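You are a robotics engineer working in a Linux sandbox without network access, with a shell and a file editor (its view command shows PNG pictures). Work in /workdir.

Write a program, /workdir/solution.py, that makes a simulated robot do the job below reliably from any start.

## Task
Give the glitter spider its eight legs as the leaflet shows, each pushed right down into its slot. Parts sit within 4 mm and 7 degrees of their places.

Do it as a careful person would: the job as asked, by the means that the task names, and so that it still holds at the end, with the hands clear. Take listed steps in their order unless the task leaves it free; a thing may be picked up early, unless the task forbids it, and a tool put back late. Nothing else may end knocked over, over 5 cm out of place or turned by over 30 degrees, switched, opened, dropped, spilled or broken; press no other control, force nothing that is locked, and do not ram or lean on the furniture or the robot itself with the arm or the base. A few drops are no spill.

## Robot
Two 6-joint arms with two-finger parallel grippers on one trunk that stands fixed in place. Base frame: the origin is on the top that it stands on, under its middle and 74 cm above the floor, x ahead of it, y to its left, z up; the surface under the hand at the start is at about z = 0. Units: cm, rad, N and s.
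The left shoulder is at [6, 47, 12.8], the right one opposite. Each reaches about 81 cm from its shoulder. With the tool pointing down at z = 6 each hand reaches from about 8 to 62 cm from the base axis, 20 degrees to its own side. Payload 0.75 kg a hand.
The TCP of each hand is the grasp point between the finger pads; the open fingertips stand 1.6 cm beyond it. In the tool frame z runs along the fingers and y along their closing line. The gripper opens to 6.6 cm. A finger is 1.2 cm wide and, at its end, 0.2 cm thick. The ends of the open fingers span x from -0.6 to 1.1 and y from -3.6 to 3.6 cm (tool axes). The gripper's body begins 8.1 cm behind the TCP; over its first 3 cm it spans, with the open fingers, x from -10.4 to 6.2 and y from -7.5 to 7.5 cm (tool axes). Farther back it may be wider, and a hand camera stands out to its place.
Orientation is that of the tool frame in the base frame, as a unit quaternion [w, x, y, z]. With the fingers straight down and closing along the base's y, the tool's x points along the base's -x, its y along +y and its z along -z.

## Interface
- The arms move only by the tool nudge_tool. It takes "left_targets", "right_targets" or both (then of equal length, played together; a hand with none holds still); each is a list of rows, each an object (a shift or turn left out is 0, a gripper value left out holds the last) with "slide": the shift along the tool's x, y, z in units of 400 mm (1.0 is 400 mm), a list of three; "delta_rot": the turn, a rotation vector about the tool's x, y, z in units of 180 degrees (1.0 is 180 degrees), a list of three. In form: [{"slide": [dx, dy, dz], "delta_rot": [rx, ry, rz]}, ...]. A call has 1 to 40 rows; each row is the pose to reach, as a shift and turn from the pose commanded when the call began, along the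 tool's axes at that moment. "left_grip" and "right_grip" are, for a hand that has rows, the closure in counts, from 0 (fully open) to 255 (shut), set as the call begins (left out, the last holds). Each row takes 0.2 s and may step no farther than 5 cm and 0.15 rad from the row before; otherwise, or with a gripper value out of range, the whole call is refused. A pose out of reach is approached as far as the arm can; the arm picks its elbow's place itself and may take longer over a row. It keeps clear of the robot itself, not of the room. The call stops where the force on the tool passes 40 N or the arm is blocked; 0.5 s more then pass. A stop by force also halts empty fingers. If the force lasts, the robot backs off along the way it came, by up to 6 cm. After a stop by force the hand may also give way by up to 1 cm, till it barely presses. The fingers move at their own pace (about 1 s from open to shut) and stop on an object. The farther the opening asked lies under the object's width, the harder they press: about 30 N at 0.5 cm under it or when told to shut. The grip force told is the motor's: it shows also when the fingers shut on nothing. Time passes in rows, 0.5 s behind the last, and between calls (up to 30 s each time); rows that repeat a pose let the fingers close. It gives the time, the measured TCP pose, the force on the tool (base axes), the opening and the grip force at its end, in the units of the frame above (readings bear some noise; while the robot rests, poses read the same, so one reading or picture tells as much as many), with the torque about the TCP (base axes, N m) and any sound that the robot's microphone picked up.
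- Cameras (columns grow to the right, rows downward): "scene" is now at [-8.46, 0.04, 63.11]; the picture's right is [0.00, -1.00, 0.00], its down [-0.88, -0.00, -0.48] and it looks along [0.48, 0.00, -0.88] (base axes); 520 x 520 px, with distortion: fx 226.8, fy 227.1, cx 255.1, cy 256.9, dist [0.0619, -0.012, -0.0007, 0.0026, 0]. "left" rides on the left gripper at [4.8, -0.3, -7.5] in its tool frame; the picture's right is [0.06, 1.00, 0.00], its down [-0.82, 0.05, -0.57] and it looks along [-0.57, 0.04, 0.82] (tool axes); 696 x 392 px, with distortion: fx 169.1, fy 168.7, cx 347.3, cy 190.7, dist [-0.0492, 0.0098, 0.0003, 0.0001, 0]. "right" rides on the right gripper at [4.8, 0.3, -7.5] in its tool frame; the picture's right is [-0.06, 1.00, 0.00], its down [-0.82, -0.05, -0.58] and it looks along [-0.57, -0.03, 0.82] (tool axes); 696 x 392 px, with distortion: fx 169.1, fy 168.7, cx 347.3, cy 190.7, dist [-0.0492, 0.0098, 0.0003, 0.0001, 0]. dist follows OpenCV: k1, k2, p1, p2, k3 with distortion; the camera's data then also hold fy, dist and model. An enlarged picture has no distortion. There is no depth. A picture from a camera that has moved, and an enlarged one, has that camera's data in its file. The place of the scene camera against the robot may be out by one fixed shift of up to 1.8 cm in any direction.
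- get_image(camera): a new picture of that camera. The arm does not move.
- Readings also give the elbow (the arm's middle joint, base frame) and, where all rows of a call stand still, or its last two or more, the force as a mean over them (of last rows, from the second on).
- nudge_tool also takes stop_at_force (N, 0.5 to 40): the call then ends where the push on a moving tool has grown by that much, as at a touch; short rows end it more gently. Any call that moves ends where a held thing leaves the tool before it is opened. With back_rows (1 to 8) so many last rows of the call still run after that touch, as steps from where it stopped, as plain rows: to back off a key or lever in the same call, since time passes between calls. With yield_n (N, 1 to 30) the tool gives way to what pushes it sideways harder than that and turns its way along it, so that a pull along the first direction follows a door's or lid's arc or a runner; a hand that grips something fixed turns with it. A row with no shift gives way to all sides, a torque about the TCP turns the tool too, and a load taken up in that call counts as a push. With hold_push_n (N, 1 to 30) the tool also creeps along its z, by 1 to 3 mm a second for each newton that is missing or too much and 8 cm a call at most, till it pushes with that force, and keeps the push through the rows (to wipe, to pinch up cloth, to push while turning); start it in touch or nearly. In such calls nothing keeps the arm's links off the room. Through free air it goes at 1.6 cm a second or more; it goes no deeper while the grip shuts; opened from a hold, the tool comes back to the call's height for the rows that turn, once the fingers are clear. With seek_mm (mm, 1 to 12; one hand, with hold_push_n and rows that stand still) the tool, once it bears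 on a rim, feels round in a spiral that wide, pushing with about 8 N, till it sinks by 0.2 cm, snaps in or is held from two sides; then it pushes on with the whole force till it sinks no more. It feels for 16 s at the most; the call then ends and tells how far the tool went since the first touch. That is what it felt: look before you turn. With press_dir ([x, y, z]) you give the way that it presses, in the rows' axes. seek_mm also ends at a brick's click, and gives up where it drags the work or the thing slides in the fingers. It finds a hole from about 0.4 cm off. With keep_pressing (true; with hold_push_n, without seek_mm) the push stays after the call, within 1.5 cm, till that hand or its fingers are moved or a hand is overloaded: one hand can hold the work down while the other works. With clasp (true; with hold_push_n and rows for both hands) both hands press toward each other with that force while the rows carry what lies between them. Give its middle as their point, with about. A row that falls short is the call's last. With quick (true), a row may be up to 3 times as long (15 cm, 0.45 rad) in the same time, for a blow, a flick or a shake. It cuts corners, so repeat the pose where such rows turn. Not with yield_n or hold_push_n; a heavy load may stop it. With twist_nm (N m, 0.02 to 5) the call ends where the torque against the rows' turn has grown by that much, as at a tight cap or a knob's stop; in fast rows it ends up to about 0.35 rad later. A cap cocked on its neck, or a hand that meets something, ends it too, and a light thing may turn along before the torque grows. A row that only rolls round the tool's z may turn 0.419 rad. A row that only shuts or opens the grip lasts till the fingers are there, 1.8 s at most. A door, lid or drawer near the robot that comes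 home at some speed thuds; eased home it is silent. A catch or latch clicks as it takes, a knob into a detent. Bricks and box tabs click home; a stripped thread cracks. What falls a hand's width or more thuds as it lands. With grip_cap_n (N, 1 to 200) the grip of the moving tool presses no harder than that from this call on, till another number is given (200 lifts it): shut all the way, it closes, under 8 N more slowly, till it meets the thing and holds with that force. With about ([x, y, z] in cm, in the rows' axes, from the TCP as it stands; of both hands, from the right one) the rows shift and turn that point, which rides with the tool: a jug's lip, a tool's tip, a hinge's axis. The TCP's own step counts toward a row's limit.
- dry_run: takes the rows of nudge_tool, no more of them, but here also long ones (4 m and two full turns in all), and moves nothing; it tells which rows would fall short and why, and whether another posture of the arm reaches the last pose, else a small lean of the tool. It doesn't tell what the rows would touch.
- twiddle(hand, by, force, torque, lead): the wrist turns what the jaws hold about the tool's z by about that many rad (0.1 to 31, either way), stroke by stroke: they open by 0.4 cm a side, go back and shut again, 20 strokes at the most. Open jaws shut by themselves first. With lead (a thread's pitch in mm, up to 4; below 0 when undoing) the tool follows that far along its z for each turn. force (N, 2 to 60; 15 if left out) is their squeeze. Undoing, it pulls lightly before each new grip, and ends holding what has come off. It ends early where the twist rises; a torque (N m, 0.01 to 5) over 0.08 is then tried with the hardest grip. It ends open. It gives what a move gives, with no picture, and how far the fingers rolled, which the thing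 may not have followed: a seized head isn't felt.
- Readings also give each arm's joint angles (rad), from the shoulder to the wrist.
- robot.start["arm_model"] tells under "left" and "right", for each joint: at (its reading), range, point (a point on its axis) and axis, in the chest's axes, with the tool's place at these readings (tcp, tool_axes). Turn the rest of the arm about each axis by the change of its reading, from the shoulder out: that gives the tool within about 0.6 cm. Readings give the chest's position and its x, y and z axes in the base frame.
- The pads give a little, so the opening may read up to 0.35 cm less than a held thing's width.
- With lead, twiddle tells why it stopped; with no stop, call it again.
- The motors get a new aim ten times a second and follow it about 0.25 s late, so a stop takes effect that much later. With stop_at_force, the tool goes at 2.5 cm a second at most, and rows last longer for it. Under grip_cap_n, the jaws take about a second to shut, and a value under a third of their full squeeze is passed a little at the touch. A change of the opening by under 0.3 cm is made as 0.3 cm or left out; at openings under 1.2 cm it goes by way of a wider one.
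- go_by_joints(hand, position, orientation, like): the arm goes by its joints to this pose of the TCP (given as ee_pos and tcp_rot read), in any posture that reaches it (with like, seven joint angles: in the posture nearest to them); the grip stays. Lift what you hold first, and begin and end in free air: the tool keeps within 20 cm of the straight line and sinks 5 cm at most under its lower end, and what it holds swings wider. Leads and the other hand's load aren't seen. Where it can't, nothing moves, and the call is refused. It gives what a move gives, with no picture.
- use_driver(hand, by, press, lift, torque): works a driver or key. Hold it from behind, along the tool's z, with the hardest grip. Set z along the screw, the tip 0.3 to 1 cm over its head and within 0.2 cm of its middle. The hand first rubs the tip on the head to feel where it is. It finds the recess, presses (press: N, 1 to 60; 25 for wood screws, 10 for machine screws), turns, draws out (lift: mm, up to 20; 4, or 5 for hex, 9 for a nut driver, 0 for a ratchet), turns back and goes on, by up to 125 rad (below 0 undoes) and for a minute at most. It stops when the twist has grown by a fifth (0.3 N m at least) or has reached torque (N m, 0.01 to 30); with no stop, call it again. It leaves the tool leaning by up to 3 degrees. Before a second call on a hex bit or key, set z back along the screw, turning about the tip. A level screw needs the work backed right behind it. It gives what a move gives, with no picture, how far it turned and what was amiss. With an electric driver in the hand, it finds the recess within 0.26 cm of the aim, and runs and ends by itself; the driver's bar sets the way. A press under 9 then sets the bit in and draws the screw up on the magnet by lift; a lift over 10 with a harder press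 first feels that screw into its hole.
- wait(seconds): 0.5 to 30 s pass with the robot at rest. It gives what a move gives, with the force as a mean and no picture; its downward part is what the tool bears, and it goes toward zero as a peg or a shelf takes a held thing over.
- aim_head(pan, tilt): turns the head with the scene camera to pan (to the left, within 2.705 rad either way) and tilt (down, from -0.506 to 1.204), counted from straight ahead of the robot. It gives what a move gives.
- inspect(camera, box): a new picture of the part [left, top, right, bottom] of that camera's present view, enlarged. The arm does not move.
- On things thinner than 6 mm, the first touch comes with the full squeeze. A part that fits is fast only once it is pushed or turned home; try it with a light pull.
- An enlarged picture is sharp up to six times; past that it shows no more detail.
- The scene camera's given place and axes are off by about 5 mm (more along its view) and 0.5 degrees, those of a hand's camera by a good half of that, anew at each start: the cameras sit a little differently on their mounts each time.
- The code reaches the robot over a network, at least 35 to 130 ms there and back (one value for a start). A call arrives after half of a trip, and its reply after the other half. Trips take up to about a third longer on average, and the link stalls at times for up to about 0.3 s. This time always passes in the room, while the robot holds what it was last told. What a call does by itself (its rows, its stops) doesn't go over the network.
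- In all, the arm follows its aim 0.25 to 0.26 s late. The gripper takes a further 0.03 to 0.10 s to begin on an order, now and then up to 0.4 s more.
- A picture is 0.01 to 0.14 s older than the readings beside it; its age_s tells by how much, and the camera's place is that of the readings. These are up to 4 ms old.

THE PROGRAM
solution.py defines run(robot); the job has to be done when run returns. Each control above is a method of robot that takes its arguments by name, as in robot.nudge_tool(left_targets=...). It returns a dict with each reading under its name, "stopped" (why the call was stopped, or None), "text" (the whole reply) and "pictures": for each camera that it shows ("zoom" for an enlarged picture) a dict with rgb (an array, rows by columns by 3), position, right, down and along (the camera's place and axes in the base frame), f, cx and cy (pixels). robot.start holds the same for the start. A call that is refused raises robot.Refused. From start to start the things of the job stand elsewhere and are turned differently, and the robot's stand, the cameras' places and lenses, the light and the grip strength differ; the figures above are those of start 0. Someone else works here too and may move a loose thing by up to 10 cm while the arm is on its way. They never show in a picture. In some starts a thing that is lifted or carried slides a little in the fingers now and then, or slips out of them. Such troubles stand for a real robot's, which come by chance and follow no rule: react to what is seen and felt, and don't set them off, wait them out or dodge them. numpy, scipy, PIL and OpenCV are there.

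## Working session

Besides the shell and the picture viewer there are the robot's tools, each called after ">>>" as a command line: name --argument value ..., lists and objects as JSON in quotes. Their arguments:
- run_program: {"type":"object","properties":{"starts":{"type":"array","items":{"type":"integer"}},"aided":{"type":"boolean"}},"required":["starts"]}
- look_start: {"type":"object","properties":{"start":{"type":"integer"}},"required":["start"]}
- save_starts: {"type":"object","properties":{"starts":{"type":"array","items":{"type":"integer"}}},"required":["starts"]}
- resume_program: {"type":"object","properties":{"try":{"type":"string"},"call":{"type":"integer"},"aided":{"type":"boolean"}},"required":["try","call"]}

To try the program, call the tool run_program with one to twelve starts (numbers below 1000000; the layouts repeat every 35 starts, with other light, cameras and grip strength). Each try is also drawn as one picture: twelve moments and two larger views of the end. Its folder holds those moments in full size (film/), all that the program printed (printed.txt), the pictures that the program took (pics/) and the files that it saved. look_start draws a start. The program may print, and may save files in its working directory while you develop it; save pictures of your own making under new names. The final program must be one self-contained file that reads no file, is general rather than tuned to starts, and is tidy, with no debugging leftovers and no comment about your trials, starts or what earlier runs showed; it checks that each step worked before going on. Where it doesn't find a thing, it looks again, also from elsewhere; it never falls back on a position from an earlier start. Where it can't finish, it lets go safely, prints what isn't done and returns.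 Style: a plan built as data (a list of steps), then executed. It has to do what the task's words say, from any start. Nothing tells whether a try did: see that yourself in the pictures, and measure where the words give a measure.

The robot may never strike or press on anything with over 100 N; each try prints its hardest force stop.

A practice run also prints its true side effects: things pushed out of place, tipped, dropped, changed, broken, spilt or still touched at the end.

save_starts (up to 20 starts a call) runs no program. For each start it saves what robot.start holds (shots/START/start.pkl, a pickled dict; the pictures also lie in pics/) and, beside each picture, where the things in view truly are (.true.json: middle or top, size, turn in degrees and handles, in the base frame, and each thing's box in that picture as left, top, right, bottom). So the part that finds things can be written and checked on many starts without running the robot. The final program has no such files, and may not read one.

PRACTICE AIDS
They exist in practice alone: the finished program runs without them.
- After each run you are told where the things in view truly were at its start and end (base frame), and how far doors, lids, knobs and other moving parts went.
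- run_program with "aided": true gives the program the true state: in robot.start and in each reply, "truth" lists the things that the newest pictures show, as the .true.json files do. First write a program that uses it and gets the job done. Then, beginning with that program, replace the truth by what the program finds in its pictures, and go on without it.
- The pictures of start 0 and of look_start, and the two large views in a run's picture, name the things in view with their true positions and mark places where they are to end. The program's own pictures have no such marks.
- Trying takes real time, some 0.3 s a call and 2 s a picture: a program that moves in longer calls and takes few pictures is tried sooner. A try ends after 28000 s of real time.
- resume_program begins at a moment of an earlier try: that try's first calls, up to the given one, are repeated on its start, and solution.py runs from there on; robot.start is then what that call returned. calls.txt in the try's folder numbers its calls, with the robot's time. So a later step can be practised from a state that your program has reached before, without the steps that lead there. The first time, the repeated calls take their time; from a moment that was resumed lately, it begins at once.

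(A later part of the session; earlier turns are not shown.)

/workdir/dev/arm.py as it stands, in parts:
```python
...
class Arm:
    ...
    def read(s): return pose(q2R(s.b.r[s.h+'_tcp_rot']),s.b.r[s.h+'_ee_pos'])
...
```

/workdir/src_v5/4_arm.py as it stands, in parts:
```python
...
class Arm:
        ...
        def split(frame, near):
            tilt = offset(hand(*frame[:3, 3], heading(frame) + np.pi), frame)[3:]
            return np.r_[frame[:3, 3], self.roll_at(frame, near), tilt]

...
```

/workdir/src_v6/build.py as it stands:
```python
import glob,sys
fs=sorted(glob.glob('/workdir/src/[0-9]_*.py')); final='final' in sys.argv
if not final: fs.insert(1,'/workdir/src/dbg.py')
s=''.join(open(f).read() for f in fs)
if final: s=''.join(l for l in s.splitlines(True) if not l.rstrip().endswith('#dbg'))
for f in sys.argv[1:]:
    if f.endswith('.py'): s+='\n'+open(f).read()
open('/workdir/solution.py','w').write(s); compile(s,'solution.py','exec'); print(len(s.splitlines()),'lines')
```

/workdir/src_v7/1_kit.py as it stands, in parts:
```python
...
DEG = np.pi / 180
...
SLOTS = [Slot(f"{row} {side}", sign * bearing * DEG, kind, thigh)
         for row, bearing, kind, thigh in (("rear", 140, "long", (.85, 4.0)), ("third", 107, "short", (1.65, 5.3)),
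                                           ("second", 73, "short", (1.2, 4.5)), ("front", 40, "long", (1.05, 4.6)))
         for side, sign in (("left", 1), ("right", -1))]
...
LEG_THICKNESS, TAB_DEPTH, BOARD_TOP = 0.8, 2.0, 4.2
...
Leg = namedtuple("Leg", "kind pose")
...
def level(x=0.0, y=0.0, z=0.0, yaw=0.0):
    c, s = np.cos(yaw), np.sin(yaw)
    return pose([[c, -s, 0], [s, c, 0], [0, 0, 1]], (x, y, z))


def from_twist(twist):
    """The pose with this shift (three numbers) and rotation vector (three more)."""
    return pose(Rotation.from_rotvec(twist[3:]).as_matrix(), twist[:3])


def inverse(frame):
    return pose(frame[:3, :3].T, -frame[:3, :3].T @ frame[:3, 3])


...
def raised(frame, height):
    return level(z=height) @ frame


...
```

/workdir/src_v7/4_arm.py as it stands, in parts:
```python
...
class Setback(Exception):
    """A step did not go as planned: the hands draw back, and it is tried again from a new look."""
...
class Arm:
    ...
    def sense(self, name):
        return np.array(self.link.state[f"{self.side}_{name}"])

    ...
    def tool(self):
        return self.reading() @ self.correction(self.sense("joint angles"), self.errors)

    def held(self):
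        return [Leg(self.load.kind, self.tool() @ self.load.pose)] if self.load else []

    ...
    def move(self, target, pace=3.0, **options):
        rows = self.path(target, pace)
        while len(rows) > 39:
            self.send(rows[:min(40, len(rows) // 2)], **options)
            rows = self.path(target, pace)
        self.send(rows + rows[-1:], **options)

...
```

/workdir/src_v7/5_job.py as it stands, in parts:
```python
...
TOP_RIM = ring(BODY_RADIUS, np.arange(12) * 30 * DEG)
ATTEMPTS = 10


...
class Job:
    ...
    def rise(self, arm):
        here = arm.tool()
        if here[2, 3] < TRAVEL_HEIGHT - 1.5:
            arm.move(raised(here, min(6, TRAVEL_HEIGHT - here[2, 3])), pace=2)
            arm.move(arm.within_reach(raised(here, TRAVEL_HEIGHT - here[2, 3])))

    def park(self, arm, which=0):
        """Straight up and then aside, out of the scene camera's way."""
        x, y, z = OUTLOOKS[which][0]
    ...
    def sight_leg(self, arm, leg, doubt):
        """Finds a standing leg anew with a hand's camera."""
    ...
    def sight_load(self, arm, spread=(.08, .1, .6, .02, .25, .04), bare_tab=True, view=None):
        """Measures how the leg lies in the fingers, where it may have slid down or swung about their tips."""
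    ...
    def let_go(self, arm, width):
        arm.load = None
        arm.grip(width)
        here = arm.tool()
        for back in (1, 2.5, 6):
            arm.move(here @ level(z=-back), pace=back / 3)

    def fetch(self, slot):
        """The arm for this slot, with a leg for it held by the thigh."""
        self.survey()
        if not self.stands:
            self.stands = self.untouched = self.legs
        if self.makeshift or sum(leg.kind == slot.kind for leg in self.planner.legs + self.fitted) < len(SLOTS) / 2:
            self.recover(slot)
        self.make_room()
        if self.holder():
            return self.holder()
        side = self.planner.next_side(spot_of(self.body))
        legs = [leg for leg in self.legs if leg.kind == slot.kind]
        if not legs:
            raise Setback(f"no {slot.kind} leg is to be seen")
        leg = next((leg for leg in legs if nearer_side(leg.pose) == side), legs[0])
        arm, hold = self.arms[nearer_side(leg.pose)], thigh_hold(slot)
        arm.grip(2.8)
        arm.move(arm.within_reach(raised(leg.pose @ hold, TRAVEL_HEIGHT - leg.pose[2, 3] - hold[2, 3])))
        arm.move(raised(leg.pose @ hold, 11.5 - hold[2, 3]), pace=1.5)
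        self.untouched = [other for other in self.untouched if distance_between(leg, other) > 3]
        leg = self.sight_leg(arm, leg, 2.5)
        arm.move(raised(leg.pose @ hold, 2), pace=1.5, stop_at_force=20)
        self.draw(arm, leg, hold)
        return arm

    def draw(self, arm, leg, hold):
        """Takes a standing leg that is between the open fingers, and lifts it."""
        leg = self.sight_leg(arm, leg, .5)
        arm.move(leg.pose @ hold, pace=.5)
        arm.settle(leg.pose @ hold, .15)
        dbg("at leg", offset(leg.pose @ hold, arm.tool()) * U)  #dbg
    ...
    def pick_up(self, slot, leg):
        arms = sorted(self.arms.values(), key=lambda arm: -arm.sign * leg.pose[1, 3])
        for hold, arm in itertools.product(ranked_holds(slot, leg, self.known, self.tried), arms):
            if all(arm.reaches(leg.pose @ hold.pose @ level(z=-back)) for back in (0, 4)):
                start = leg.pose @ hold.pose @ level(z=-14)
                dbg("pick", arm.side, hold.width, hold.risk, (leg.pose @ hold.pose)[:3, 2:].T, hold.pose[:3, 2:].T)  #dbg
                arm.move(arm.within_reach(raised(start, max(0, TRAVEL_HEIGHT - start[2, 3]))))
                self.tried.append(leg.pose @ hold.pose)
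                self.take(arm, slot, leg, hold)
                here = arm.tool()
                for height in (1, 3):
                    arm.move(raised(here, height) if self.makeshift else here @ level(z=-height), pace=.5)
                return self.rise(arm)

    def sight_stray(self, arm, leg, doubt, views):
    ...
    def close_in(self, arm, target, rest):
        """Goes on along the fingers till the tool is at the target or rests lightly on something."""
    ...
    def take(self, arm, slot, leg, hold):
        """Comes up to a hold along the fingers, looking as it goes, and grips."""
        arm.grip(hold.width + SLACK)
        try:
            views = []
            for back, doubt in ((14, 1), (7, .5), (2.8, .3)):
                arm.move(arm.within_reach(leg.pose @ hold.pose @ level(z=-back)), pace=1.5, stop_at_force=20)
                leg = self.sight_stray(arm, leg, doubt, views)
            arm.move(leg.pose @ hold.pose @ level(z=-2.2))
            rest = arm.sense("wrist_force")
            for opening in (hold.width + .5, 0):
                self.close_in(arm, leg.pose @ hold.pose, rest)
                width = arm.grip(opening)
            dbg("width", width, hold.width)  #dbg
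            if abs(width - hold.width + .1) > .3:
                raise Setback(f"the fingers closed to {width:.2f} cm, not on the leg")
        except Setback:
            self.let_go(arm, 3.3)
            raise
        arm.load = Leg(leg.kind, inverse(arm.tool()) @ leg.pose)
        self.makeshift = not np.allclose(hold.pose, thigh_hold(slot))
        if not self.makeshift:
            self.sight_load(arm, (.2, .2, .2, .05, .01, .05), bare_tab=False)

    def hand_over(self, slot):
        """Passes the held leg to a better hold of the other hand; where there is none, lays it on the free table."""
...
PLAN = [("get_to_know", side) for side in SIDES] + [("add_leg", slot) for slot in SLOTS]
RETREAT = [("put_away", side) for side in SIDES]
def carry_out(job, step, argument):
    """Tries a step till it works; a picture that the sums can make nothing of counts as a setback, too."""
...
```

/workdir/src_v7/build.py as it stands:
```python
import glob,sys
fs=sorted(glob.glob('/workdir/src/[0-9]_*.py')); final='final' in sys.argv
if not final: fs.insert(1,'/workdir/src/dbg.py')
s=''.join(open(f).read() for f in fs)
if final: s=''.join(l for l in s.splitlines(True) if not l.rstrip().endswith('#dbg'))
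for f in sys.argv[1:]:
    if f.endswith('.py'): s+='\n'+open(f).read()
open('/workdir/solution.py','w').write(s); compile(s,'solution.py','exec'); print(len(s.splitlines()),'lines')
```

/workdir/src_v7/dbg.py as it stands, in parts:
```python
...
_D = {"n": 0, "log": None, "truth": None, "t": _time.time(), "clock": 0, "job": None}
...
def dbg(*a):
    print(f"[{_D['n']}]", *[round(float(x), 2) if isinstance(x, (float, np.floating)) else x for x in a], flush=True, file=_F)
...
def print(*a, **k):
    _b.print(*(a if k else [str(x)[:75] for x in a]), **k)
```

```bash
cd /workdir; python3 dev/j2.py; python3 dev/j3.py; cat dev/x2.py; cat /tmp/ch.py
```

```text
405
F0 Fg F1 F2 F3 F9 | lat1 2 3 | dz1 2 3 | board z | tilt before, gripped
0 [-3.2 -1.  -4.4 -5.3 -5.9 -7.   0.   0.1  0.   0.   1.1  2.8  2.1  2.1  2.1  2.1  0.   0. ]
1 [-1.9 -0.9 -4.  -3.8 -3.5 -3.3  0.3  0.2  0.1  0.   1.3  2.8  2.1  2.1  2.1  2.1  0.   0. ]
5 [-1.3 -0.4 -3.6 -3.2 -3.1 -3.   0.6  0.4  0.3  0.1  1.4  2.9  2.1  2.1  2.1  2.1  0.   0. ]
50 [ 1.2  2.5 -2.7 -2.1 -2.1 -2.1  3.1  1.5  0.8  0.2  1.9  3.   2.1  2.1  2.1  2.1  1.   1. ]
95 [ 2.2  4.8 -1.5 -1.2 -1.1 -1.2  4.3  2.5  1.7  0.7  2.1  3.1  2.1  2.1  2.1  2.1  1.   1. ]
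99 [ 2.5  5.4 -0.8 -0.8 -0.8 -0.8  5.1  2.9  2.2  0.9  2.1  3.2  2.1  2.1  2.1  2.1  1.   2. ]
100 [ 2.8  6.8 -0.5 -0.6 -0.6 -0.4  6.3  3.4  3.4  1.   2.2  3.2  2.2  3.1  3.8 12.7  5.   6. ]
019_start9 311 [ 1.5  1.8 -4.4 -4.7 -5.3 -7.   6.3  1.6  1.5  0.1  1.8  3.   2.2  3.1  3.8 12.7  1.   1. ]
024_start39 631 [ 0.2  3.3 -3.  -5.3 -5.9 -6.   3.9  1.3  0.7  0.2  1.5  3.   2.1  2.9  3.7  8.5  5.   4. ]
Fd7 Fd2 Fd0 F2 F3 F9 | sums | r latrad lattan | dq step1 | dq per cm
0 [ -0.3  -0.4  -0.3  -4.1  -4.   -3.7  -3.1  -2.9  -3.   18.8  -6.2  -0.9  -5.  -25.  -21.   15.   -1.2 -33.3 -40.    0. ]
1 [  0.1   0.1   0.2  -3.5  -3.4  -3.2  -2.4  -2.5  -2.4  21.5  -4.8  -0.7  -4.  -18.  -18.   18.   -0.8 -13.2 -28.5  27.3]
5 [  0.5   0.6   0.5  -3.1  -3.1  -2.9  -2.   -2.   -2.   24.2  -4.3  -0.5  -2.  -14.  -16.   21.   -0.3 -11.2 -27.3  30.3]
50 [  1.4   1.4   1.3  -2.1  -2.1  -2.1  -0.8  -0.7  -0.7  33.7  -3.1  -0.    0.    0.   -7.   28.    0.   -9.2 -24.3  32.9]
95 [  2.2   2.3   2.3  -1.2  -1.1  -1.2   0.5   0.5   0.5  43.9  -0.5   0.5   1.    0.   -2.   35.    0.3  -5.6 -22.2  36. ]
99 [  2.6   2.7   2.7  -0.8  -0.8  -0.8   1.1   0.8   0.9  47.9   0.1   0.8   2.    1.    0.   38.    0.7  -3.  -17.   36.9]
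100 [ 3.1  2.9  2.8 -0.6 -0.6 -0.4  1.4  1.3  1.7 49.5  0.5  1.1  4.   2.   0.  41.   1.1  0.   0.  53.8]
019_start9 311 [  1.6   1.4   1.5  -4.7  -5.3  -7.   -3.8  -3.9  -3.7  28.5  -6.2   0.4   0.   -5.    0.   33.    0.   -6.8 -27.5  34.2]
024_start39 631 [  1.5   1.    0.4  -5.3  -5.9  -6.   -5.5  -4.9  -4.4  36.9  -3.9  -0.5   0.    0.   -4.   27.    0.   -8.6 -22.9  30.2]
def drop(job, slot, rng, how):
    rise = job.rise
    if how == "lift":
        def low(arm):
            if arm.load and not job.makeshift: arm.move(raised(arm.tool(), rng.uniform(0, 13)))
            else: rise(arm)
        job.rise = low
    try:
        arm = job.fetch(slot)
    finally:
        job.rise = rise
    if how == "spider":
        arm.move(arm.within_reach(job.tool_over(arm, slot, 16)))
        arm.move(arm.within_reach(job.tool_over(arm, slot, rng.uniform(3.5, 16))))
    if how == "transit":
        a, b = arm.tool(), arm.within_reach(job.tool_over(arm, slot, 16)); t = rng.uniform(.15, .8)
        arm.move(hand(*(a[:3, 3] * (1 - t) + b[:3, 3] * t), heading(a) + np.pi + t * wrap(heading(b) - heading(a))))
    dbg("DROP", how, slot.kind, arm.tool()[:3, 3])
    arm.load = None; arm.grip(1.15); arm.grip(1.6)


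def run(robot):
    job = Job(robot); _D['job'] = job
    rng = np.random.default_rng(int(abs(robot.start["left_ee_pos"][0] * 1000 + robot.start["right_ee_pos"][1] * 100)))
    chosen = CHOOSE(rng)
    for step, argument in PLAN[:3 + max(chosen)]:
        dbg("==", step, argument)
        if step == "add_leg" and SLOTS.index(argument) in chosen:
            try:
                drop(job, argument, rng, rng.choice(["lift", "lift", "transit", "spider"]))
            except Setback as s:
                dbg("SETBACK in drop", s)
        if not carry_out(job, step, argument):
            dbg("FAILED")
            return [carry_out(job, *r) for r in RETREAT]
    dbg("DONE")
def CHOOSE(rng):
    if rng.random() < .3:
        job = _D['job']; fetch = job.fetch; side = rng.choice(["left", "right"]); way = level(rng.uniform(-6, 6), rng.choice([-7, 7]))
        def forget(slot):
            if not job.stands:
                job.survey(); dbg("DROP forget", side, way[:2, 3])
                job.stands = job.untouched = [Leg(l.kind, way @ l.pose) if nearer_side(l.pose) == side else l for l in job.legs]
            return fetch(slot)
        job.fetch = forget
        return [7]
    return sorted(set(rng.choice(8, 3, replace=False)) | {7})
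```

```bash
cd /workdir; python3 - <<'E'
p='src/5_job.py'; s=open(p).read()
def rep(a,b):
    global s
    assert s.count(a)==1,(s.count(a),a); s=s.replace(a,b)
rep('''ATTEMPTS = 10
''','''BOARD_WEIGHT = 3.0
ATTEMPTS = 10
''')
rep('''        self.draw(arm, leg, hold)
        return arm

    def draw(self, arm, leg, hold):
        """Takes a standing leg that is between the open fingers, and lifts it."""
        leg = self.sight_leg(arm, leg, .5)
        arm.move(leg.pose @ hold, pace=.5)
''','''        if not self.draw(arm, leg, hold, dip=1.2):
            self.untouched.append(leg)
            raise Setback("the board came up with the leg")
        return arm

    def draw(self, arm, leg, hold, dip=0):
        """Takes and lifts a standing leg that is between the open fingers; a dip takes up the joints' slack first."""
        rest, leg = arm.sense("wrist_force"), self.sight_leg(arm, leg, .5)
        if dip:
            arm.move(raised(leg.pose @ hold, -dip), pace=.5)
        arm.move(leg.pose @ hold, pace=.5)
''')
rep('''        here = arm.tool()
        arm.load, self.makeshift = Leg(leg.kind, inverse(here) @ leg.pose), False
        self.sight_load(arm, (.3, .1, .2, .02, .002, .05), bare_tab=False)
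        for height in (1, 2, 3):
            arm.move(raised(here, height), pace=.35)
        self.rise(arm)
''','''        arm.load, self.makeshift = Leg(leg.kind, inverse(arm.tool()) @ leg.pose), False
        self.sight_load(arm, (.3, .1, .2, .02, .002, .05), bare_tab=False)
        return self.pull_out(arm, np.array([0, 0, 1.0]), rest)

    def pull_out(self, arm, way, rest):
        """Whether the held leg comes free; a board that comes up with it is set down again and let go.

        The rest is the force read on the way down: the joints' friction cancels in its sum with that on the way up.
        """
        low = arm.tool()
        for height in (1, 2, 3, 4):
            arm.move(level(*way * height) @ low, pace=.35)
            dbg("  pull", height, (arm.sense("wrist_force") + rest)[2])  #dbg
            if height > 1 and (arm.sense("wrist_force") + rest)[2] < -BOARD_WEIGHT:
                self.close_in(arm, low, rest)
                if arm.tool()[2, 3] - low[2, 3] < TAB_DEPTH - .4:
                    self.let_go(arm, 2.8)
                    return False
                break
        self.rise(arm)
        return True
''')
rep('''                self.take(arm, slot, leg, hold)
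                here = arm.tool()
                for height in (1, 3):
                    arm.move(raised(here, height) if self.makeshift else here @ level(z=-height), pace=.5)
                return self.rise(arm)
''','''                rest = self.take(arm, slot, leg, hold)
                if self.makeshift:
                    for height in (1, 2):
                        arm.move(raised(arm.tool(), height), pace=.5)
                    self.rise(arm)
                elif not self.pull_out(arm, -arm.tool()[:3, 2], rest):
                    raise Setback("the board came up with the leg")
                return
''')
rep('''        """Comes up to a hold along the fingers, looking as it goes, and grips."""''','''        """Comes up to a hold along the fingers, looking as it goes, and grips; returns the force read on the way."""''')
rep('''            self.sight_load(arm, (.2, .2, .2, .05, .01, .05), bare_tab=False)
''','''            self.sight_load(arm, (.2, .2, .2, .05, .01, .05), bare_tab=False)
        return rest
''')
open(p,'w').write(s)
E
grep -n "self.draw(" src/5_job.py; sed -n '/def close_in/,/dbg/p' src/5_job.py
```

```text
263:        if not self.draw(arm, leg, hold, dip=1.2):
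536:                self.draw(arm, self.stand(arm), thigh_hold(slot))
    def close_in(self, arm, target, rest):
        """Goes on along the fingers till the tool is at the target or rests lightly on something."""
        for _ in range(10):
            axes, miss = arm.tool()[:3, :3], offset(arm.tool(), target)[:3]
            push = (rest - arm.sense("wrist_force")) @ axes[:, 2]
            if push > 6:
                arm.shift(axes[:, 2] * (4 - push) / 25)
            if push > 6 or miss[2] < .1:
                break
            arm.shift(axes @ (*.7 * miss[:2], min(miss[2], .4)))
        dbg("at stray", miss * 10, push)  #dbg
```

```bash
cd /workdir; python3 - <<'E'
p='src/5_job.py'; s=open(p).read()
def rep(a,b):
    global s
    assert s.count(a)==1,(s.count(a),a); s=s.replace(a,b)
rep('''        if not self.draw(arm, leg, hold, dip=1.2):
            self.untouched.append(leg)
            raise Setback("the board came up with the leg")
''','''        self.draw(arm, leg, hold, dip=1.2)
''')
rep('''        return self.pull_out(arm, np.array([0, 0, 1.0]), rest)''','''        self.pull_out(arm, np.array([0, 0, 1.0]), rest)''')
rep('''"""Whether the held leg comes free; a board that comes up with it is set down again and let go.''','''"""Lifts the held leg; a board that comes up with it is set down again and let go.''')
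rep('''(1, 2, 3, 4):
            arm.move(level''','''(1, 2, 3):
            arm.move(level''')
rep('''                    self.let_go(arm, 2.8)
                    return False
                break
        self.rise(arm)
        return True
''','''                    self.untouched = self.untouched + arm.held()
                    self.let_go(arm, 2.8)
                    raise Setback("the board came up with the leg")
                break
        self.rise(arm)
''')
rep('''                if self.makeshift:
                    for height in (1, 2):
                        arm.move(raised(arm.tool(), height), pace=.5)
                    self.rise(arm)
                elif not self.pull_out(arm, -arm.tool()[:3, 2], rest):
                    raise Setback("the board came up with the leg")
                return
''','''                here = arm.tool()
                if not self.makeshift:
                    return self.pull_out(arm, -here[:3, 2], rest)
                for height in (1, 3):
                    arm.move(raised(here, height), pace=.5)
                return self.rise(arm)
''')
open(p,'w').write(s)
E
cat > dev/x3.py <<'E'
def run(robot):
    job = Job(robot); _D['job'] = job
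    rng = np.random.default_rng(int(abs(robot.start["left_ee_pos"][0] * 1000 + robot.start["right_ee_pos"][1] * 100)))
    pull, todo = job.pull_out, {}
    def crooked(arm, way, rest):
        global BOARD_WEIGHT
        how = todo.pop("how", None)
        if how: dbg("INJECT", how)
        try:
            if how == "false":
                BOARD_WEIGHT = -5
            elif how:
                low, move = arm.tool(), arm.move
                tw = from_twist((0, 0, 0, *{"pitch": (0, rng.choice([-1, 1]) * 7 * DEG, 0), "roll": (rng.choice([-1, 1]) * 6 * DEG, 0, 0)}[how]))
                def bent(target, **k):
                    if k.get("pace") == .35: target = target @ tw
                    return move(target, **k)
                arm.move = bent
            return pull(arm, way, rest)
        finally:
            BOARD_WEIGHT = 3.0
            arm.__dict__.pop("move", None)
    job.pull_out = crooked
    for step, argument in PLAN:
        dbg("==", step, argument)
        if step == "add_leg" and SLOTS.index(argument) in (1, 3, 6):
            todo["how"] = rng.choice(["false", "pitch", "roll", "roll"])
        if not carry_out(job, step, argument):
            dbg("FAILED")
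            return [carry_out(job, *r) for r in RETREAT]
    dbg("DONE")
E
python3 src/build.py dev/x3.py
```

```text
1811 lines
```

>>> run_program --starts '[54,55,57,58,62,63,64,66]' --aided true

```text
start 54: the program ran to its end; ended at 729 s after 525 calls; force stops 0; side effects: none; picture: runs/025_start54/film.png
truly, at the start (base frame, cm): spider body middle [30.7, -4.4, 3.4], turned 43.0 degrees; long spider leg middle [26.7, -29.5, 7.0], turned -102.0 degrees; short spider leg middle [32.8, -29.6, 5.9], turned -102.0 degrees; long spider leg middle [38.4, -32.0, 7.0], turned -102.0 degrees; short spider leg middle [44.6, -32.1, 5.9], turned -102.0 degrees; short spider leg middle [25.5, 23.3, 5.9], turned 90.0 degrees; short spider leg middle [31.5, 23.4, 5.9], turned 90.0 degrees; long spider leg middle [37.5, 24.6, 7.0], turned 90.0 degrees; long spider leg middle [43.5, 24.6, 7.0], turned 90.0 degrees; spider fittings board middle [35.5, -31.3, 2.1], turned -102.0 degrees; spider parts board middle [34.4, 24.4, 2.1], turned -90.0 degrees; spider leaflet middle [61.5, -3.2, 13.3], turned -88.0 degrees
truly, at the end (base frame, cm): spider body middle [21.4, -0.4, 3.4], turned -1.0 degrees; long spider leg middle [26.7, -9.0, 5.8], turned -50.0 degrees; short spider leg middle [28.2, -4.8, 4.7], turned -17.0 degrees; long spider leg middle [15.9, -8.8, 5.8], turned -132.0 degrees; short spider leg middle [28.2, -0.6, 4.7], turned 17.0 degrees; short spider leg middle [14.6, -0.4, 4.7], turned 162.0 degrees; short spider leg middle [14.6, -4.5, 4.7], turned -164.0 degrees; long spider leg middle [26.9, 3.6, 5.8], turned 48.0 degrees; long spider leg middle [16.2, 3.9, 5.8], turned 129.0 degrees; spider fittings board middle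 [35.1, -31.1, 2.1], turned -102.0 degrees; spider parts board middle [34.7, 24.3, 2.1], turned -90.0 degrees

start 55: the program ran to its end; ended at 720 s after 527 calls; force stops 0; side effects: none; picture: runs/025_start55/film.png
truly, at the start (base frame, cm): spider body middle [34.0, -1.9, 3.4], turned 38.0 degrees; long spider leg middle [19.9, -28.1, 7.0], turned -92.0 degrees; short spider leg middle [25.9, -27.0, 5.9], turned -92.0 degrees; long spider leg middle [31.9, -28.4, 7.0], turned -92.0 degrees; short spider leg middle [37.9, -27.4, 5.9], turned -92.0 degrees; short spider leg middle [22.4, 30.4, 5.9], turned 100.0 degrees; short spider leg middle [28.3, 31.4, 5.9], turned 100.0 degrees; long spider leg middle [34.0, 33.6, 7.0], turned 100.0 degrees; long spider leg middle [39.9, 34.6, 7.0], turned 100.0 degrees; spider fittings board middle [28.8, -28.3, 2.1], turned -92.0 degrees; spider parts board middle [31.0, 32.9, 2.1], turned -80.0 degrees; spider leaflet middle [56.2, -1.7, 13.3], turned -92.0 degrees
truly, at the end (base frame, cm): spider body middle [20.9, 3.7, 3.4], turned 30.0 degrees; long spider leg middle [14.2, 4.8, 5.8], turned 159.0 degrees; short spider leg middle [15.1, 0.2, 4.7], turned -167.0 degrees; long spider leg middle [29.8, -0.9, 5.8], turned -19.0 degrees; short spider leg middle [17.2, -3.4, 4.7], turned -132.0 degrees; short spider leg middle [26.9, 7.1, 4.7], turned 47.0 degrees; short spider leg middle [29.0, 3.4, 4.7], turned 13.0 degrees; long spider leg middle [23.5, 10.1, 5.8], turned 80.0 degrees; long spider leg middle [20.7, -6.3, 5.8], turned -99.0 degrees; spider parts board middle [31.0, 32.9, 2.1], turned -80.0 degrees; spider fittings board middle [29.1, -28.3, 2.1], turned -92.0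 degrees

start 57: the program ran to its end; ended at 725 s after 529 calls; force stops 0; side effects: none; picture: runs/025_start57/film.png
truly, at the start (base frame, cm): spider body middle [36.1, -4.7, 3.4], turned -130.0 degrees; long spider leg middle [26.9, -30.5, 7.0], turned -103.0 degrees; short spider leg middle [33.0, -30.7, 5.9], turned -103.0 degrees; long spider leg middle [38.6, -33.2, 7.0], turned -103.0 degrees; short spider leg middle [44.7, -33.4, 5.9], turned -103.0 degrees; short spider leg middle [24.0, 20.7, 5.9], turned 81.0 degrees; short spider leg middle [30.0, 19.7, 5.9], turned 81.0 degrees; long spider leg middle [36.1, 19.9, 7.0], turned 81.0 degrees; long spider leg middle [42.0, 19.0, 7.0], turned 81.0 degrees; spider parts board middle [33.0, 20.3, 2.1], turned -99.0 degrees; spider fittings board middle [35.7, -32.5, 2.1], turned -103.0 degrees; spider leaflet middle [61.2, -3.2, 13.3], turned -89.0 degrees
truly, at the end (base frame, cm): spider body middle [22.8, -3.9, 3.4], turned 180.0 degrees; long spider leg middle [28.2, -8.2, 5.8], turned -50.0 degrees; short spider leg middle [29.6, 0.3, 4.7], turned 17.0 degrees; long spider leg middle [17.4, -8.1, 5.8], turned -131.0 degrees; short spider leg middle [29.6, -3.9, 4.7], turned -17.0 degrees; short spider leg middle [16.0, -3.8, 4.7], turned -164.0 degrees; short spider leg middle [16.0, 0.3, 4.7], turned 163.0 degrees; long spider leg middle [17.5, 4.6, 5.8], turned 130.0 degrees; long spider leg middle [28.2, 4.6, 5.8], turned 50.0 degrees; spider fittings board middle [35.4, -32.6, 2.1], turned -103.0 degrees; spider parts board middle [33.8, 20.0, 2.1], turned -98.0 degrees

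start 58: the program ran to its end; ended at 823 s after 590 calls; force stops 0; side effects: none; picture: runs/025_start58/film.png
truly, at the start (base frame, cm): spider body middle [25.7, -6.9, 3.4], turned -56.0 degrees; long spider leg middle [16.9, -29.7, 7.0], turned -102.0 degrees; short spider leg middle [23.0, -29.8, 5.9], turned -102.0 degrees; long spider leg middle [28.6, -32.2, 7.0], turned -102.0 degrees; short spider leg middle [34.8, -32.3, 5.9], turned -102.0 degrees; short spider leg middle [16.3, 28.8, 5.9], turned 80.0 degrees; short spider leg middle [22.2, 27.8, 5.9], turned 80.0 degrees; long spider leg middle [28.3, 27.9, 7.0], turned 80.0 degrees; long spider leg middle [34.2, 26.9, 7.0], turned 80.0 degrees; spider leaflet middle [51.8, -1.0, 13.3], turned -92.0 degrees; spider fittings board middle [25.7, -31.5, 2.1], turned -102.0 degrees; spider parts board middle [25.3, 28.3, 2.1], turned -100.0 degrees
truly, at the end (base frame, cm): spider body middle [23.6, -0.3, 3.4], turned -33.0 degrees; long spider leg middle [21.5, 6.2, 5.8], turned 96.0 degrees; short spider leg middle [29.3, -4.0, 4.7], turned -15.0 degrees; long spider leg middle [23.4, -10.3, 5.8], turned -83.0 degrees; short spider leg middle [27.1, -7.5, 4.7], turned -49.0 degrees; short spider leg middle [17.9, 3.4, 4.7], turned 130.0 degrees; short spider leg middle [15.6, -0.1, 4.7], turned 165.0 degrees; long spider leg middle [30.4, 0.3, 5.8], turned 17.0 degrees; long spider leg middle [14.5, -4.5, 5.8], turned -162.0 degrees; spider fittings board middle [25.3, -31.4, 2.1], turned -102.0 degrees; spider parts board middle [25.3, 28.3, 2.1], turned -100.0 degrees
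Setback: the rear left leg was not right down
Setback: the rear left leg was not right down

start 62: the program ran to its end; ended at 721 s after 535 calls; force stops 0; side effects: none; picture: runs/025_start62/film.png
truly, at the start (base frame, cm): spider body middle [33.1, -4.0, 3.4], turned -35.0 degrees; long spider leg middle [21.7, -33.5, 7.0], turned -95.0 degrees; short spider leg middle [27.8, -32.8, 5.9], turned -95.0 degrees; long spider leg middle [33.7, -34.6, 7.0], turned -95.0 degrees; short spider leg middle [39.8, -34.0, 5.9], turned -95.0 degrees; short spider leg middle [17.9, 24.6, 5.9], turned 87.0 degrees; short spider leg middle [23.9, 24.3, 5.9], turned 87.0 degrees; long spider leg middle [29.9, 25.2, 7.0], turned 87.0 degrees; long spider leg middle [35.9, 25.0, 7.0], turned 87.0 degrees; spider fittings board middle [30.6, -34.3, 2.1], turned -95.0 degrees; spider parts board middle [26.9, 25.2, 2.1], turned -93.0 degrees; spider leaflet middle [55.7, -8.8, 13.3], turned -89.0 degrees
truly, at the end (base frame, cm): spider body middle [23.8, 0.1, 3.4], turned -29.0 degrees; long spider leg middle [24.3, -9.9, 5.8], turned -79.0 degrees; short spider leg middle [27.7, -6.8, 4.7], turned -45.0 degrees; long spider leg middle [21.1, 6.4, 5.8], turned 101.0 degrees; short spider leg middle [29.7, -3.1, 4.7], turned -11.0 degrees; short spider leg middle [15.7, -0.3, 4.7], turned 169.0 degrees; short spider leg middle [17.7, 3.3, 4.7], turned 135.0 degrees; long spider leg middle [30.5, 1.2, 5.8], turned 21.0 degrees; long spider leg middle [15.0, -4.8, 5.8], turned -158.0 degrees; spider fittings board middle [31.5, -34.6, 2.1], turned -94.0 degrees; spider parts board middle [26.1, 25.5, 2.1], turned -93.0 degrees

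start 63: the program ran to its end; ended at 730 s after 545 calls; force stops 0; side effects: none; picture: runs/025_start63/film.png
truly, at the start (base frame, cm): spider body middle [25.5, -3.7, 3.4], turned 44.0 degrees; long spider leg middle [15.6, -28.1, 7.0], turned -93.0 degrees; short spider leg middle [21.7, -27.2, 5.9], turned -93.0 degrees; long spider leg middle [27.6, -28.7, 7.0], turned -93.0 degrees; short spider leg middle [33.6, -27.9, 5.9], turned -93.0 degrees; short spider leg middle [14.1, 22.5, 5.9], turned 83.0 degrees; short spider leg middle [20.1, 21.8, 5.9], turned 83.0 degrees; long spider leg middle [26.2, 22.3, 7.0], turned 83.0 degrees; long spider leg middle [32.2, 21.7, 7.0], turned 83.0 degrees; spider leaflet middle [51.7, -6.1, 13.3], turned -90.0 degrees; spider fittings board middle [24.5, -28.5, 2.1], turned -93.0 degrees; spider parts board middle [23.1, 22.5, 2.1], turned -97.0 degrees
truly, at the end (base frame, cm): spider body middle [21.1, -0.1, 3.4], turned 1.0 degrees; long spider leg middle [26.6, -8.5, 5.8], turned -48.0 degrees; short spider leg middle [27.9, -4.2, 4.7], turned -16.0 degrees; long spider leg middle [15.8, -8.7, 5.8], turned -130.0 degrees; short spider leg middle [14.3, -4.4, 4.7], turned -162.0 degrees; short spider leg middle [14.3, -0.3, 4.7], turned 165.0 degrees; short spider leg middle [27.9, -0.1, 4.7], turned 17.0 degrees; long spider leg middle [26.4, 4.2, 5.8], turned 50.0 degrees; long spider leg middle [15.6, 4.0, 5.8], turned 131.0 degrees; spider fittings board middle [24.4, -28.6, 2.1], turned -93.0 degrees; spider parts board middle [23.7, 22.5, 2.1], turned -96.0 degrees; spider leaflet middle [51.7, -6.1, 13.3], turned -90.0 degrees
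Setback: the right hand does not see the body where it was

start 64: the program ran to its end; ended at 727 s after 521 calls; force stops 0; side effects: none; picture: runs/025_start64/film.png
truly, at the start (base frame, cm): spider body middle [37.9, -3.5, 3.4], turned 158.0 degrees; long spider leg middle [25.0, -33.8, 7.0], turned -81.0 degrees; short spider leg middle [30.7, -31.7, 5.9], turned -81.0 degrees; long spider leg middle [36.8, -31.9, 7.0], turned -81.0 degrees; short spider leg middle [42.6, -29.8, 5.9], turned -81.0 degrees; short spider leg middle [26.2, 28.7, 5.9], turned 68.0 degrees; short spider leg middle [31.7, 26.5, 5.9], turned 68.0 degrees; long spider leg middle [37.8, 25.3, 7.0], turned 68.0 degrees; long spider leg middle [43.3, 23.1, 7.0], turned 68.0 degrees; spider parts board middle [34.9, 26.3, 2.1], turned -112.0 degrees; spider fittings board middle [33.8, -32.3, 2.1], turned -81.0 degrees; spider leaflet middle [62.2, 2.5, 13.3], turned -91.0 degrees
truly, at the end (base frame, cm): spider body middle [20.7, -4.6, 3.4], turned 163.0 degrees; long spider leg middle [18.1, 5.1, 5.8], turned 113.0 degrees; short spider leg middle [28.4, -2.5, 4.7], turned 1.0 degrees; long spider leg middle [24.6, -10.2, 5.8], turned -67.0 degrees; short spider leg middle [27.3, -6.5, 4.7], turned -33.0 degrees; short spider leg middle [14.2, -2.5, 4.7], turned 180.0 degrees; short spider leg middle [15.4, 1.4, 4.7], turned 146.0 degrees; long spider leg middle [14.4, -7.1, 5.8], turned -147.0 degrees; long spider leg middle [28.3, 2.0, 5.8], turned 33.0 degrees; spider fittings board middle [35.5, -31.4, 2.1], turned -85.0 degrees; spider parts board middle [34.9, 26.3, 2.1], turned -112.0 degrees

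start 66: the program ran to its end; ended at 700 s after 500 calls; force stops 0; side effects: none; picture: runs/025_start66/film.png
truly, at the start (base frame, cm): spider body middle [19.5, -0.8, 3.4], turned 163.0 degrees; long spider leg middle [19.1, -23.6, 7.0], turned -105.0 degrees; short spider leg middle [25.2, -24.0, 5.9], turned -105.0 degrees; long spider leg middle [30.6, -26.7, 7.0], turned -105.0 degrees; short spider leg middle [36.8, -27.1, 5.9], turned -105.0 degrees; short spider leg middle [19.7, 32.1, 5.9], turned 83.0 degrees; short spider leg middle [25.6, 31.3, 5.9], turned 83.0 degrees; long spider leg middle [31.7, 31.7, 7.0], turned 83.0 degrees; long spider leg middle [37.7, 31.0, 7.0], turned 83.0 degrees; spider parts board middle [28.7, 31.9, 2.1], turned -97.0 degrees; spider fittings board middle [27.7, -25.9, 2.1], turned -105.0 degrees; spider leaflet middle [57.6, -0.9, 13.3], turned -89.0 degrees
truly, at the end (base frame, cm): spider body middle [19.5, -0.9, 3.4], turned 164.0 degrees; long spider leg middle [23.4, -6.4, 5.8], turned -66.0 degrees; short spider leg middle [12.9, 1.1, 4.7], turned -180.0 degrees; long spider leg middle [16.7, 8.8, 5.8], turned 113.0 degrees; short spider leg middle [26.0, -2.7, 4.7], turned -32.0 degrees; short spider leg middle [14.1, 5.1, 4.7], turned 147.0 degrees; short spider leg middle [27.1, 1.3, 4.7], turned 0.0 degrees; long spider leg middle [13.1, -3.4, 5.8], turned -147.0 degrees; long spider leg middle [26.9, 5.8, 5.8], turned 34.0 degrees; spider parts board middle [28.8, 31.9, 2.1], turned -97.0 degrees; spider fittings board middle [28.8, -25.6, 2.1], turned -105.0 degrees
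```

```bash
cd /workdir; for d in runs/025_*; do echo $d; grep -A6 INJECT $d/dbg.txt | grep -E "INJECT|pull|stray|SETBACK" | awk '{$1="";printf "%s |", $0} END{print ""}' | sed 's/ pull//g; s/INJECT/\n   /g' | tail -n +2; done; cat > dev/j4.py <<'E'
import json,glob,re,sys,numpy as np
np.set_printoptions(precision=1,suppress=True,linewidth=200)
rows=[]
for d in sorted(glob.glob('/workdir/runs/0*')):
    if not any('/'+a in d for a in sys.argv[1:]): continue
    L={l['n']:l for l in map(json.loads,open(d+'/log.jsonl'))}
    T=open(d+'/dbg.txt').read().split('\n')
    for i,line in enumerate(T):
        m=re.match(r'\[(\d+)\]   pull 1',line)
        if not m or 'INJECT' in T[i-1] and 'false' not in T[i-1] or 'pull 3' not in T[i+2]: continue
        n=int(m[1]); side=[k for k in L[n]['args'] if 'targets' in k][0].split('_')[0]
        P=lambda k:np.array(L[n+k]['r'][side+'_ee_pos'])
        rows.append([float(T[i+k].split()[-1]) for k in range(3)]+[np.linalg.norm((P(k)-P(-2))[:2])*10 for k in range(3)]+[P(k)[2]-P(-2)[2] for k in range(3)])
A=np.array(rows); print(len(A),'sum1 2 3 | lat 1 2 3 | dz')
for q in (0,5,50,95,100): print(q,np.percentile(A,q,axis=0))
E
python3 dev/j4.py 025
```

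```text
runs/025_start54
    roll | 1 0.8 | 2 -0.9 | 3 -1.7 | 
    roll | 1 -0.5 | 2 0.7 | 3 -0.1 | 
    roll | 1 -0.2 | 2 -0.3 | 3 -0.4 |
runs/025_start55
    roll | 1 1.4 | 2 1.0 | 3 0.4 | 
    roll | 1 0.0 | 2 0.2 | 3 -0.6 | 
    roll | 1 1.5 | 2 0.7 | 3 -0.8 |
runs/025_start57
    false | 1 0.3 | 2 1.3 | at stray [-3.1 -1.9 19.2] 7.51 | 
    roll | 1 1.1 | 2 2.3 | 3 0.3 | 
    roll | 1 -0.4 | 2 -1.5 | 3 -1.4 |
runs/025_start58
    false | 1 -1.1 | 2 -1.0 | at stray [-3.6 -0.6 18.9] 11.24 | 
    false | 1 -0.5 | 2 -0.5 | at stray [-2.7 2.4 19. ] 9.62 | 
    roll | 1 -0.5 | 2 -0.6 | 3 -0.4 |
runs/025_start62
    roll | 1 -0.4 | 2 -0.7 | 3 -1.7 | 
    roll | 1 -0.3 | 2 0.4 | 3 -0.6 | 
    pitch | 1 0.8 | 2 -0.1 | 3 -0.1 |
runs/025_start63
    false | 1 -1.7 | 2 -1.1 | at stray [-0.6 1.9 19.6] 6.11 | 
    roll | 1 1.1 | 2 0.1 | 3 -0.9 | 
    false | 1 -1.7 | 2 -2.3 | at stray [-3.1 -0.7 19. ] 12.13 |
runs/025_start64
    roll | 1 0.2 | 2 -0.2 | 3 -1.3 | 
    roll | 1 0.8 | 2 0.4 | 3 -0.2 | 
    pitch | 1 -0.1 | 2 -0.4 | 3 -2.2 |
runs/025_start66
    roll | 1 -1.3 | 2 -1.8 | 3 -1.3 | 
    pitch | 1 0.2 | 2 -0.6 | 3 -1.1 | 
    roll | 1 1.2 | 2 -0.1 | 3 -1.6 |
40 sum1 2 3 | lat 1 2 3 | dz
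0 [-2.3 -2.6 -2.8  0.   0.1  0.1  0.2  1.4  2.6]
5 [-2.1 -2.2 -2.2  0.2  0.2  0.3  0.4  1.9  2.8]
50 [-1.1 -0.9 -0.9  0.7  0.6  0.7  0.8  2.   3. ]
95 [0.1 0.3 0.6 2.7 1.5 1.7 1.  2.1 3.1]
100 [0.3 0.6 0.8 3.1 2.4 2.4 1.  2.2 3.1]
```

```bash
cd /workdir; grep -n -E "seat |SETBACK|in\?|==" runs/025_start58/dbg.txt | head -40; grep -B8 -A3 SETBACK runs/025_start63/dbg.txt | cut -c1-200; ls runs/019_start9 | head; sed -n '308,318p' runs/019_start9/calls.txt | cut -c1-200; ls shots | head -40
```

```text
1:[0] == get_to_know left
24:[58] == get_to_know right
35:[75] == add_leg Slot(name='rear left', bearing=2.443460952792061, kind='long', thigh=(0.85, 4.0))
76:[123]   in? [-0.9 -0.6  1.  -2.2  0.8  0.1]
78:[131] seat rear left 71 0.36 [ 0.   0.   4.4 -0.3  0.4 -0.4]
88:[155] SETBACK the rear left leg was not right down 
90:[159] seat rear left 73 0.37 [ 0.   0.1  4.6 -0.5  0.5 -0.9]
101:[190] SETBACK the rear left leg was not right down 
103:[194] seat rear left 83 0.42 [-0.  -0.   1.4 -0.2 -0.2 -0.8]
104:[194] == add_leg Slot(name='rear right', bearing=-2.443460952792061, kind='long', thigh=(0.85, 4.0))
148:[248]   in? [-1.9 -0.   1.3 -0.5  2.8 -0.7]
150:[256] seat rear right 191 0.92 [-0.1  0.   0.  -0.4 -0.  -0.4]
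151:[256] == add_leg Slot(name='third left', bearing=1.8675022996339325, kind='short', thigh=(1.65, 5.3))
194:[306]   in? [-1.1  0.  -0.2  0.9  1.8 -0.3]
196:[314] seat third left 86 0.71 [-0.   0.  -0.3  0.1 -0.   0.6]
197:[314] == add_leg Slot(name='third right', bearing=-1.8675022996339325, kind='short', thigh=(1.65, 5.3))
235:[362]   in? [-0.3 -0.1  0.5 -0.2  0.6  0.2]
237:[370] seat third right 138 0.78 [-0.  -0.   0.6 -0.5  0.   0.3]
238:[370] == add_leg Slot(name='second left', bearing=1.2740903539558606, kind='short', thigh=(1.2, 4.5))
279:[418]   in? [-1.  -0.3  1.1 -0.3  1.6 -0.8]
281:[426] seat second left 164 0.97 [ 0.  -0.  -0.6  0.4  0.4  0.3]
282:[426] == add_leg Slot(name='second right', bearing=-1.2740903539558606, kind='short', thigh=(1.2, 4.5))
319:[471]   in? [-0.3 -0.1  1.3  0.4 -0.4  0.7]
321:[479] seat second right 132 0.91 [ 0.  -0.   0.1 -0.1 -0.3  0.4]
322:[479] == add_leg Slot(name='front left', bearing=0.6981317007977318, kind='long', thigh=(1.05, 4.6))
364:[527]   in? [-2.7  0.   2.5 -0.5  3.1 -0.4]
366:[535] seat front left 201 0.98 [ 0.  -0.1  0.4  0.5  0.5 -0.9]
367:[535] == add_leg Slot(name='front right', bearing=-0.6981317007977318, kind='long', thigh=(1.05, 4.6))
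407:[582]   in? [-0.2  0.3  0.7  0.3  0.   0.4]
409:[590] seat rear left 83 0.42 [-0.  -0.1  1.   0.  -0.3 -0.8]
410:[590] seat rear right 178 0.97 [-0.1  0.   0.5 -0.3 -0.  -0.8]
411:[590] seat third left 82 0.68 [ 0.  -0.  -0.2  0.6 -0.   0.7]
412:[590] seat third right 137 0.79 [ 0.  -0.   0.5 -0.4 -0.   0.2]
413:[590] seat second left 141 0.95 [ 0.   0.1 -0.6  0.4  0.2  0.5]
414:[590] seat second right 126 0.87 [ 0.  -0.  -0.1 -0.2 -0.2  0.5]
415:[590] seat front left 204 1.0 [ 0.  -0.1  0.4  0.5  0.5 -0.9]
416:[590] seat front right 170 0.83 [-0.  -0.2  0.2 -0.1  0.8  0.3]
[12] slide right 4.5 [ 27.6  -5.3 -46.2] [ 22.5  -2.5 -91.2]
[14] sight body 4 332 0.99 [-16.2  -6.3  -2.5  -0.3   3.6   2.4]
[15] sight body 0.3 332 0.99 [-0.1 -0.1  0.3 -0.2 -0.1  0. ]
[17] sight body 1.5 323 0.96 [ 4.1 -0.5  0.1  0.1  0.6 -0. ]
[19] sight body 1.5 322 0.96 [-0.6  0.3  0.3 -0.2 -0.2  0.1]
[19] calibrated right 0.58 [-0.  -0.2 -0.1 -3.5  1.1  2.4] [ 0.4 -0.  -0. ] [ 5.8 -7.5  0.   0.   0.   0.1]
[23] scene body 1.0 332 0.99
[27] sight body 2 16 0.05 [-10.3   0.    4.3   0.9   0.6  -2.2]
[27] SETBACK the right hand does not see the body where it was 
[34] scene body 1.0 332 0.99
[34] survey [ 32.7  -6.7 -57.3] true [32.2 -5.7] -57 shift [-0.1 -0.9 -0.9] s(22,-24,-93) l(16,-24,-94) l(26,16,83) s(20,17,83) s(14,18,83) l(28,-25,-94) l(32,15,83) s(34,-25,-94) t=57
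[34] ease -3.84
calls.txt
dbg.txt
film
film.png
log.jsonl
pics
printed.txt
solution.py
308 441.7 s inspect
309 444.9 s nudge_tool
310 445.0 s inspect
311 446.8 s nudge_tool
312 447.9 s nudge_tool
313 448.0 s inspect
314 449.4 s nudge_tool
315 451.4 s nudge_tool
316 452.9 s nudge_tool
317 454.5 s nudge_tool
318 455.7 s nudge_tool
0
1
10
11
12
13
14
15
16
17
18
19
2
20
21
22
23
24
25
26
27
28
29
3
30
31
32
33
34
4
5
6
7
8
9
```

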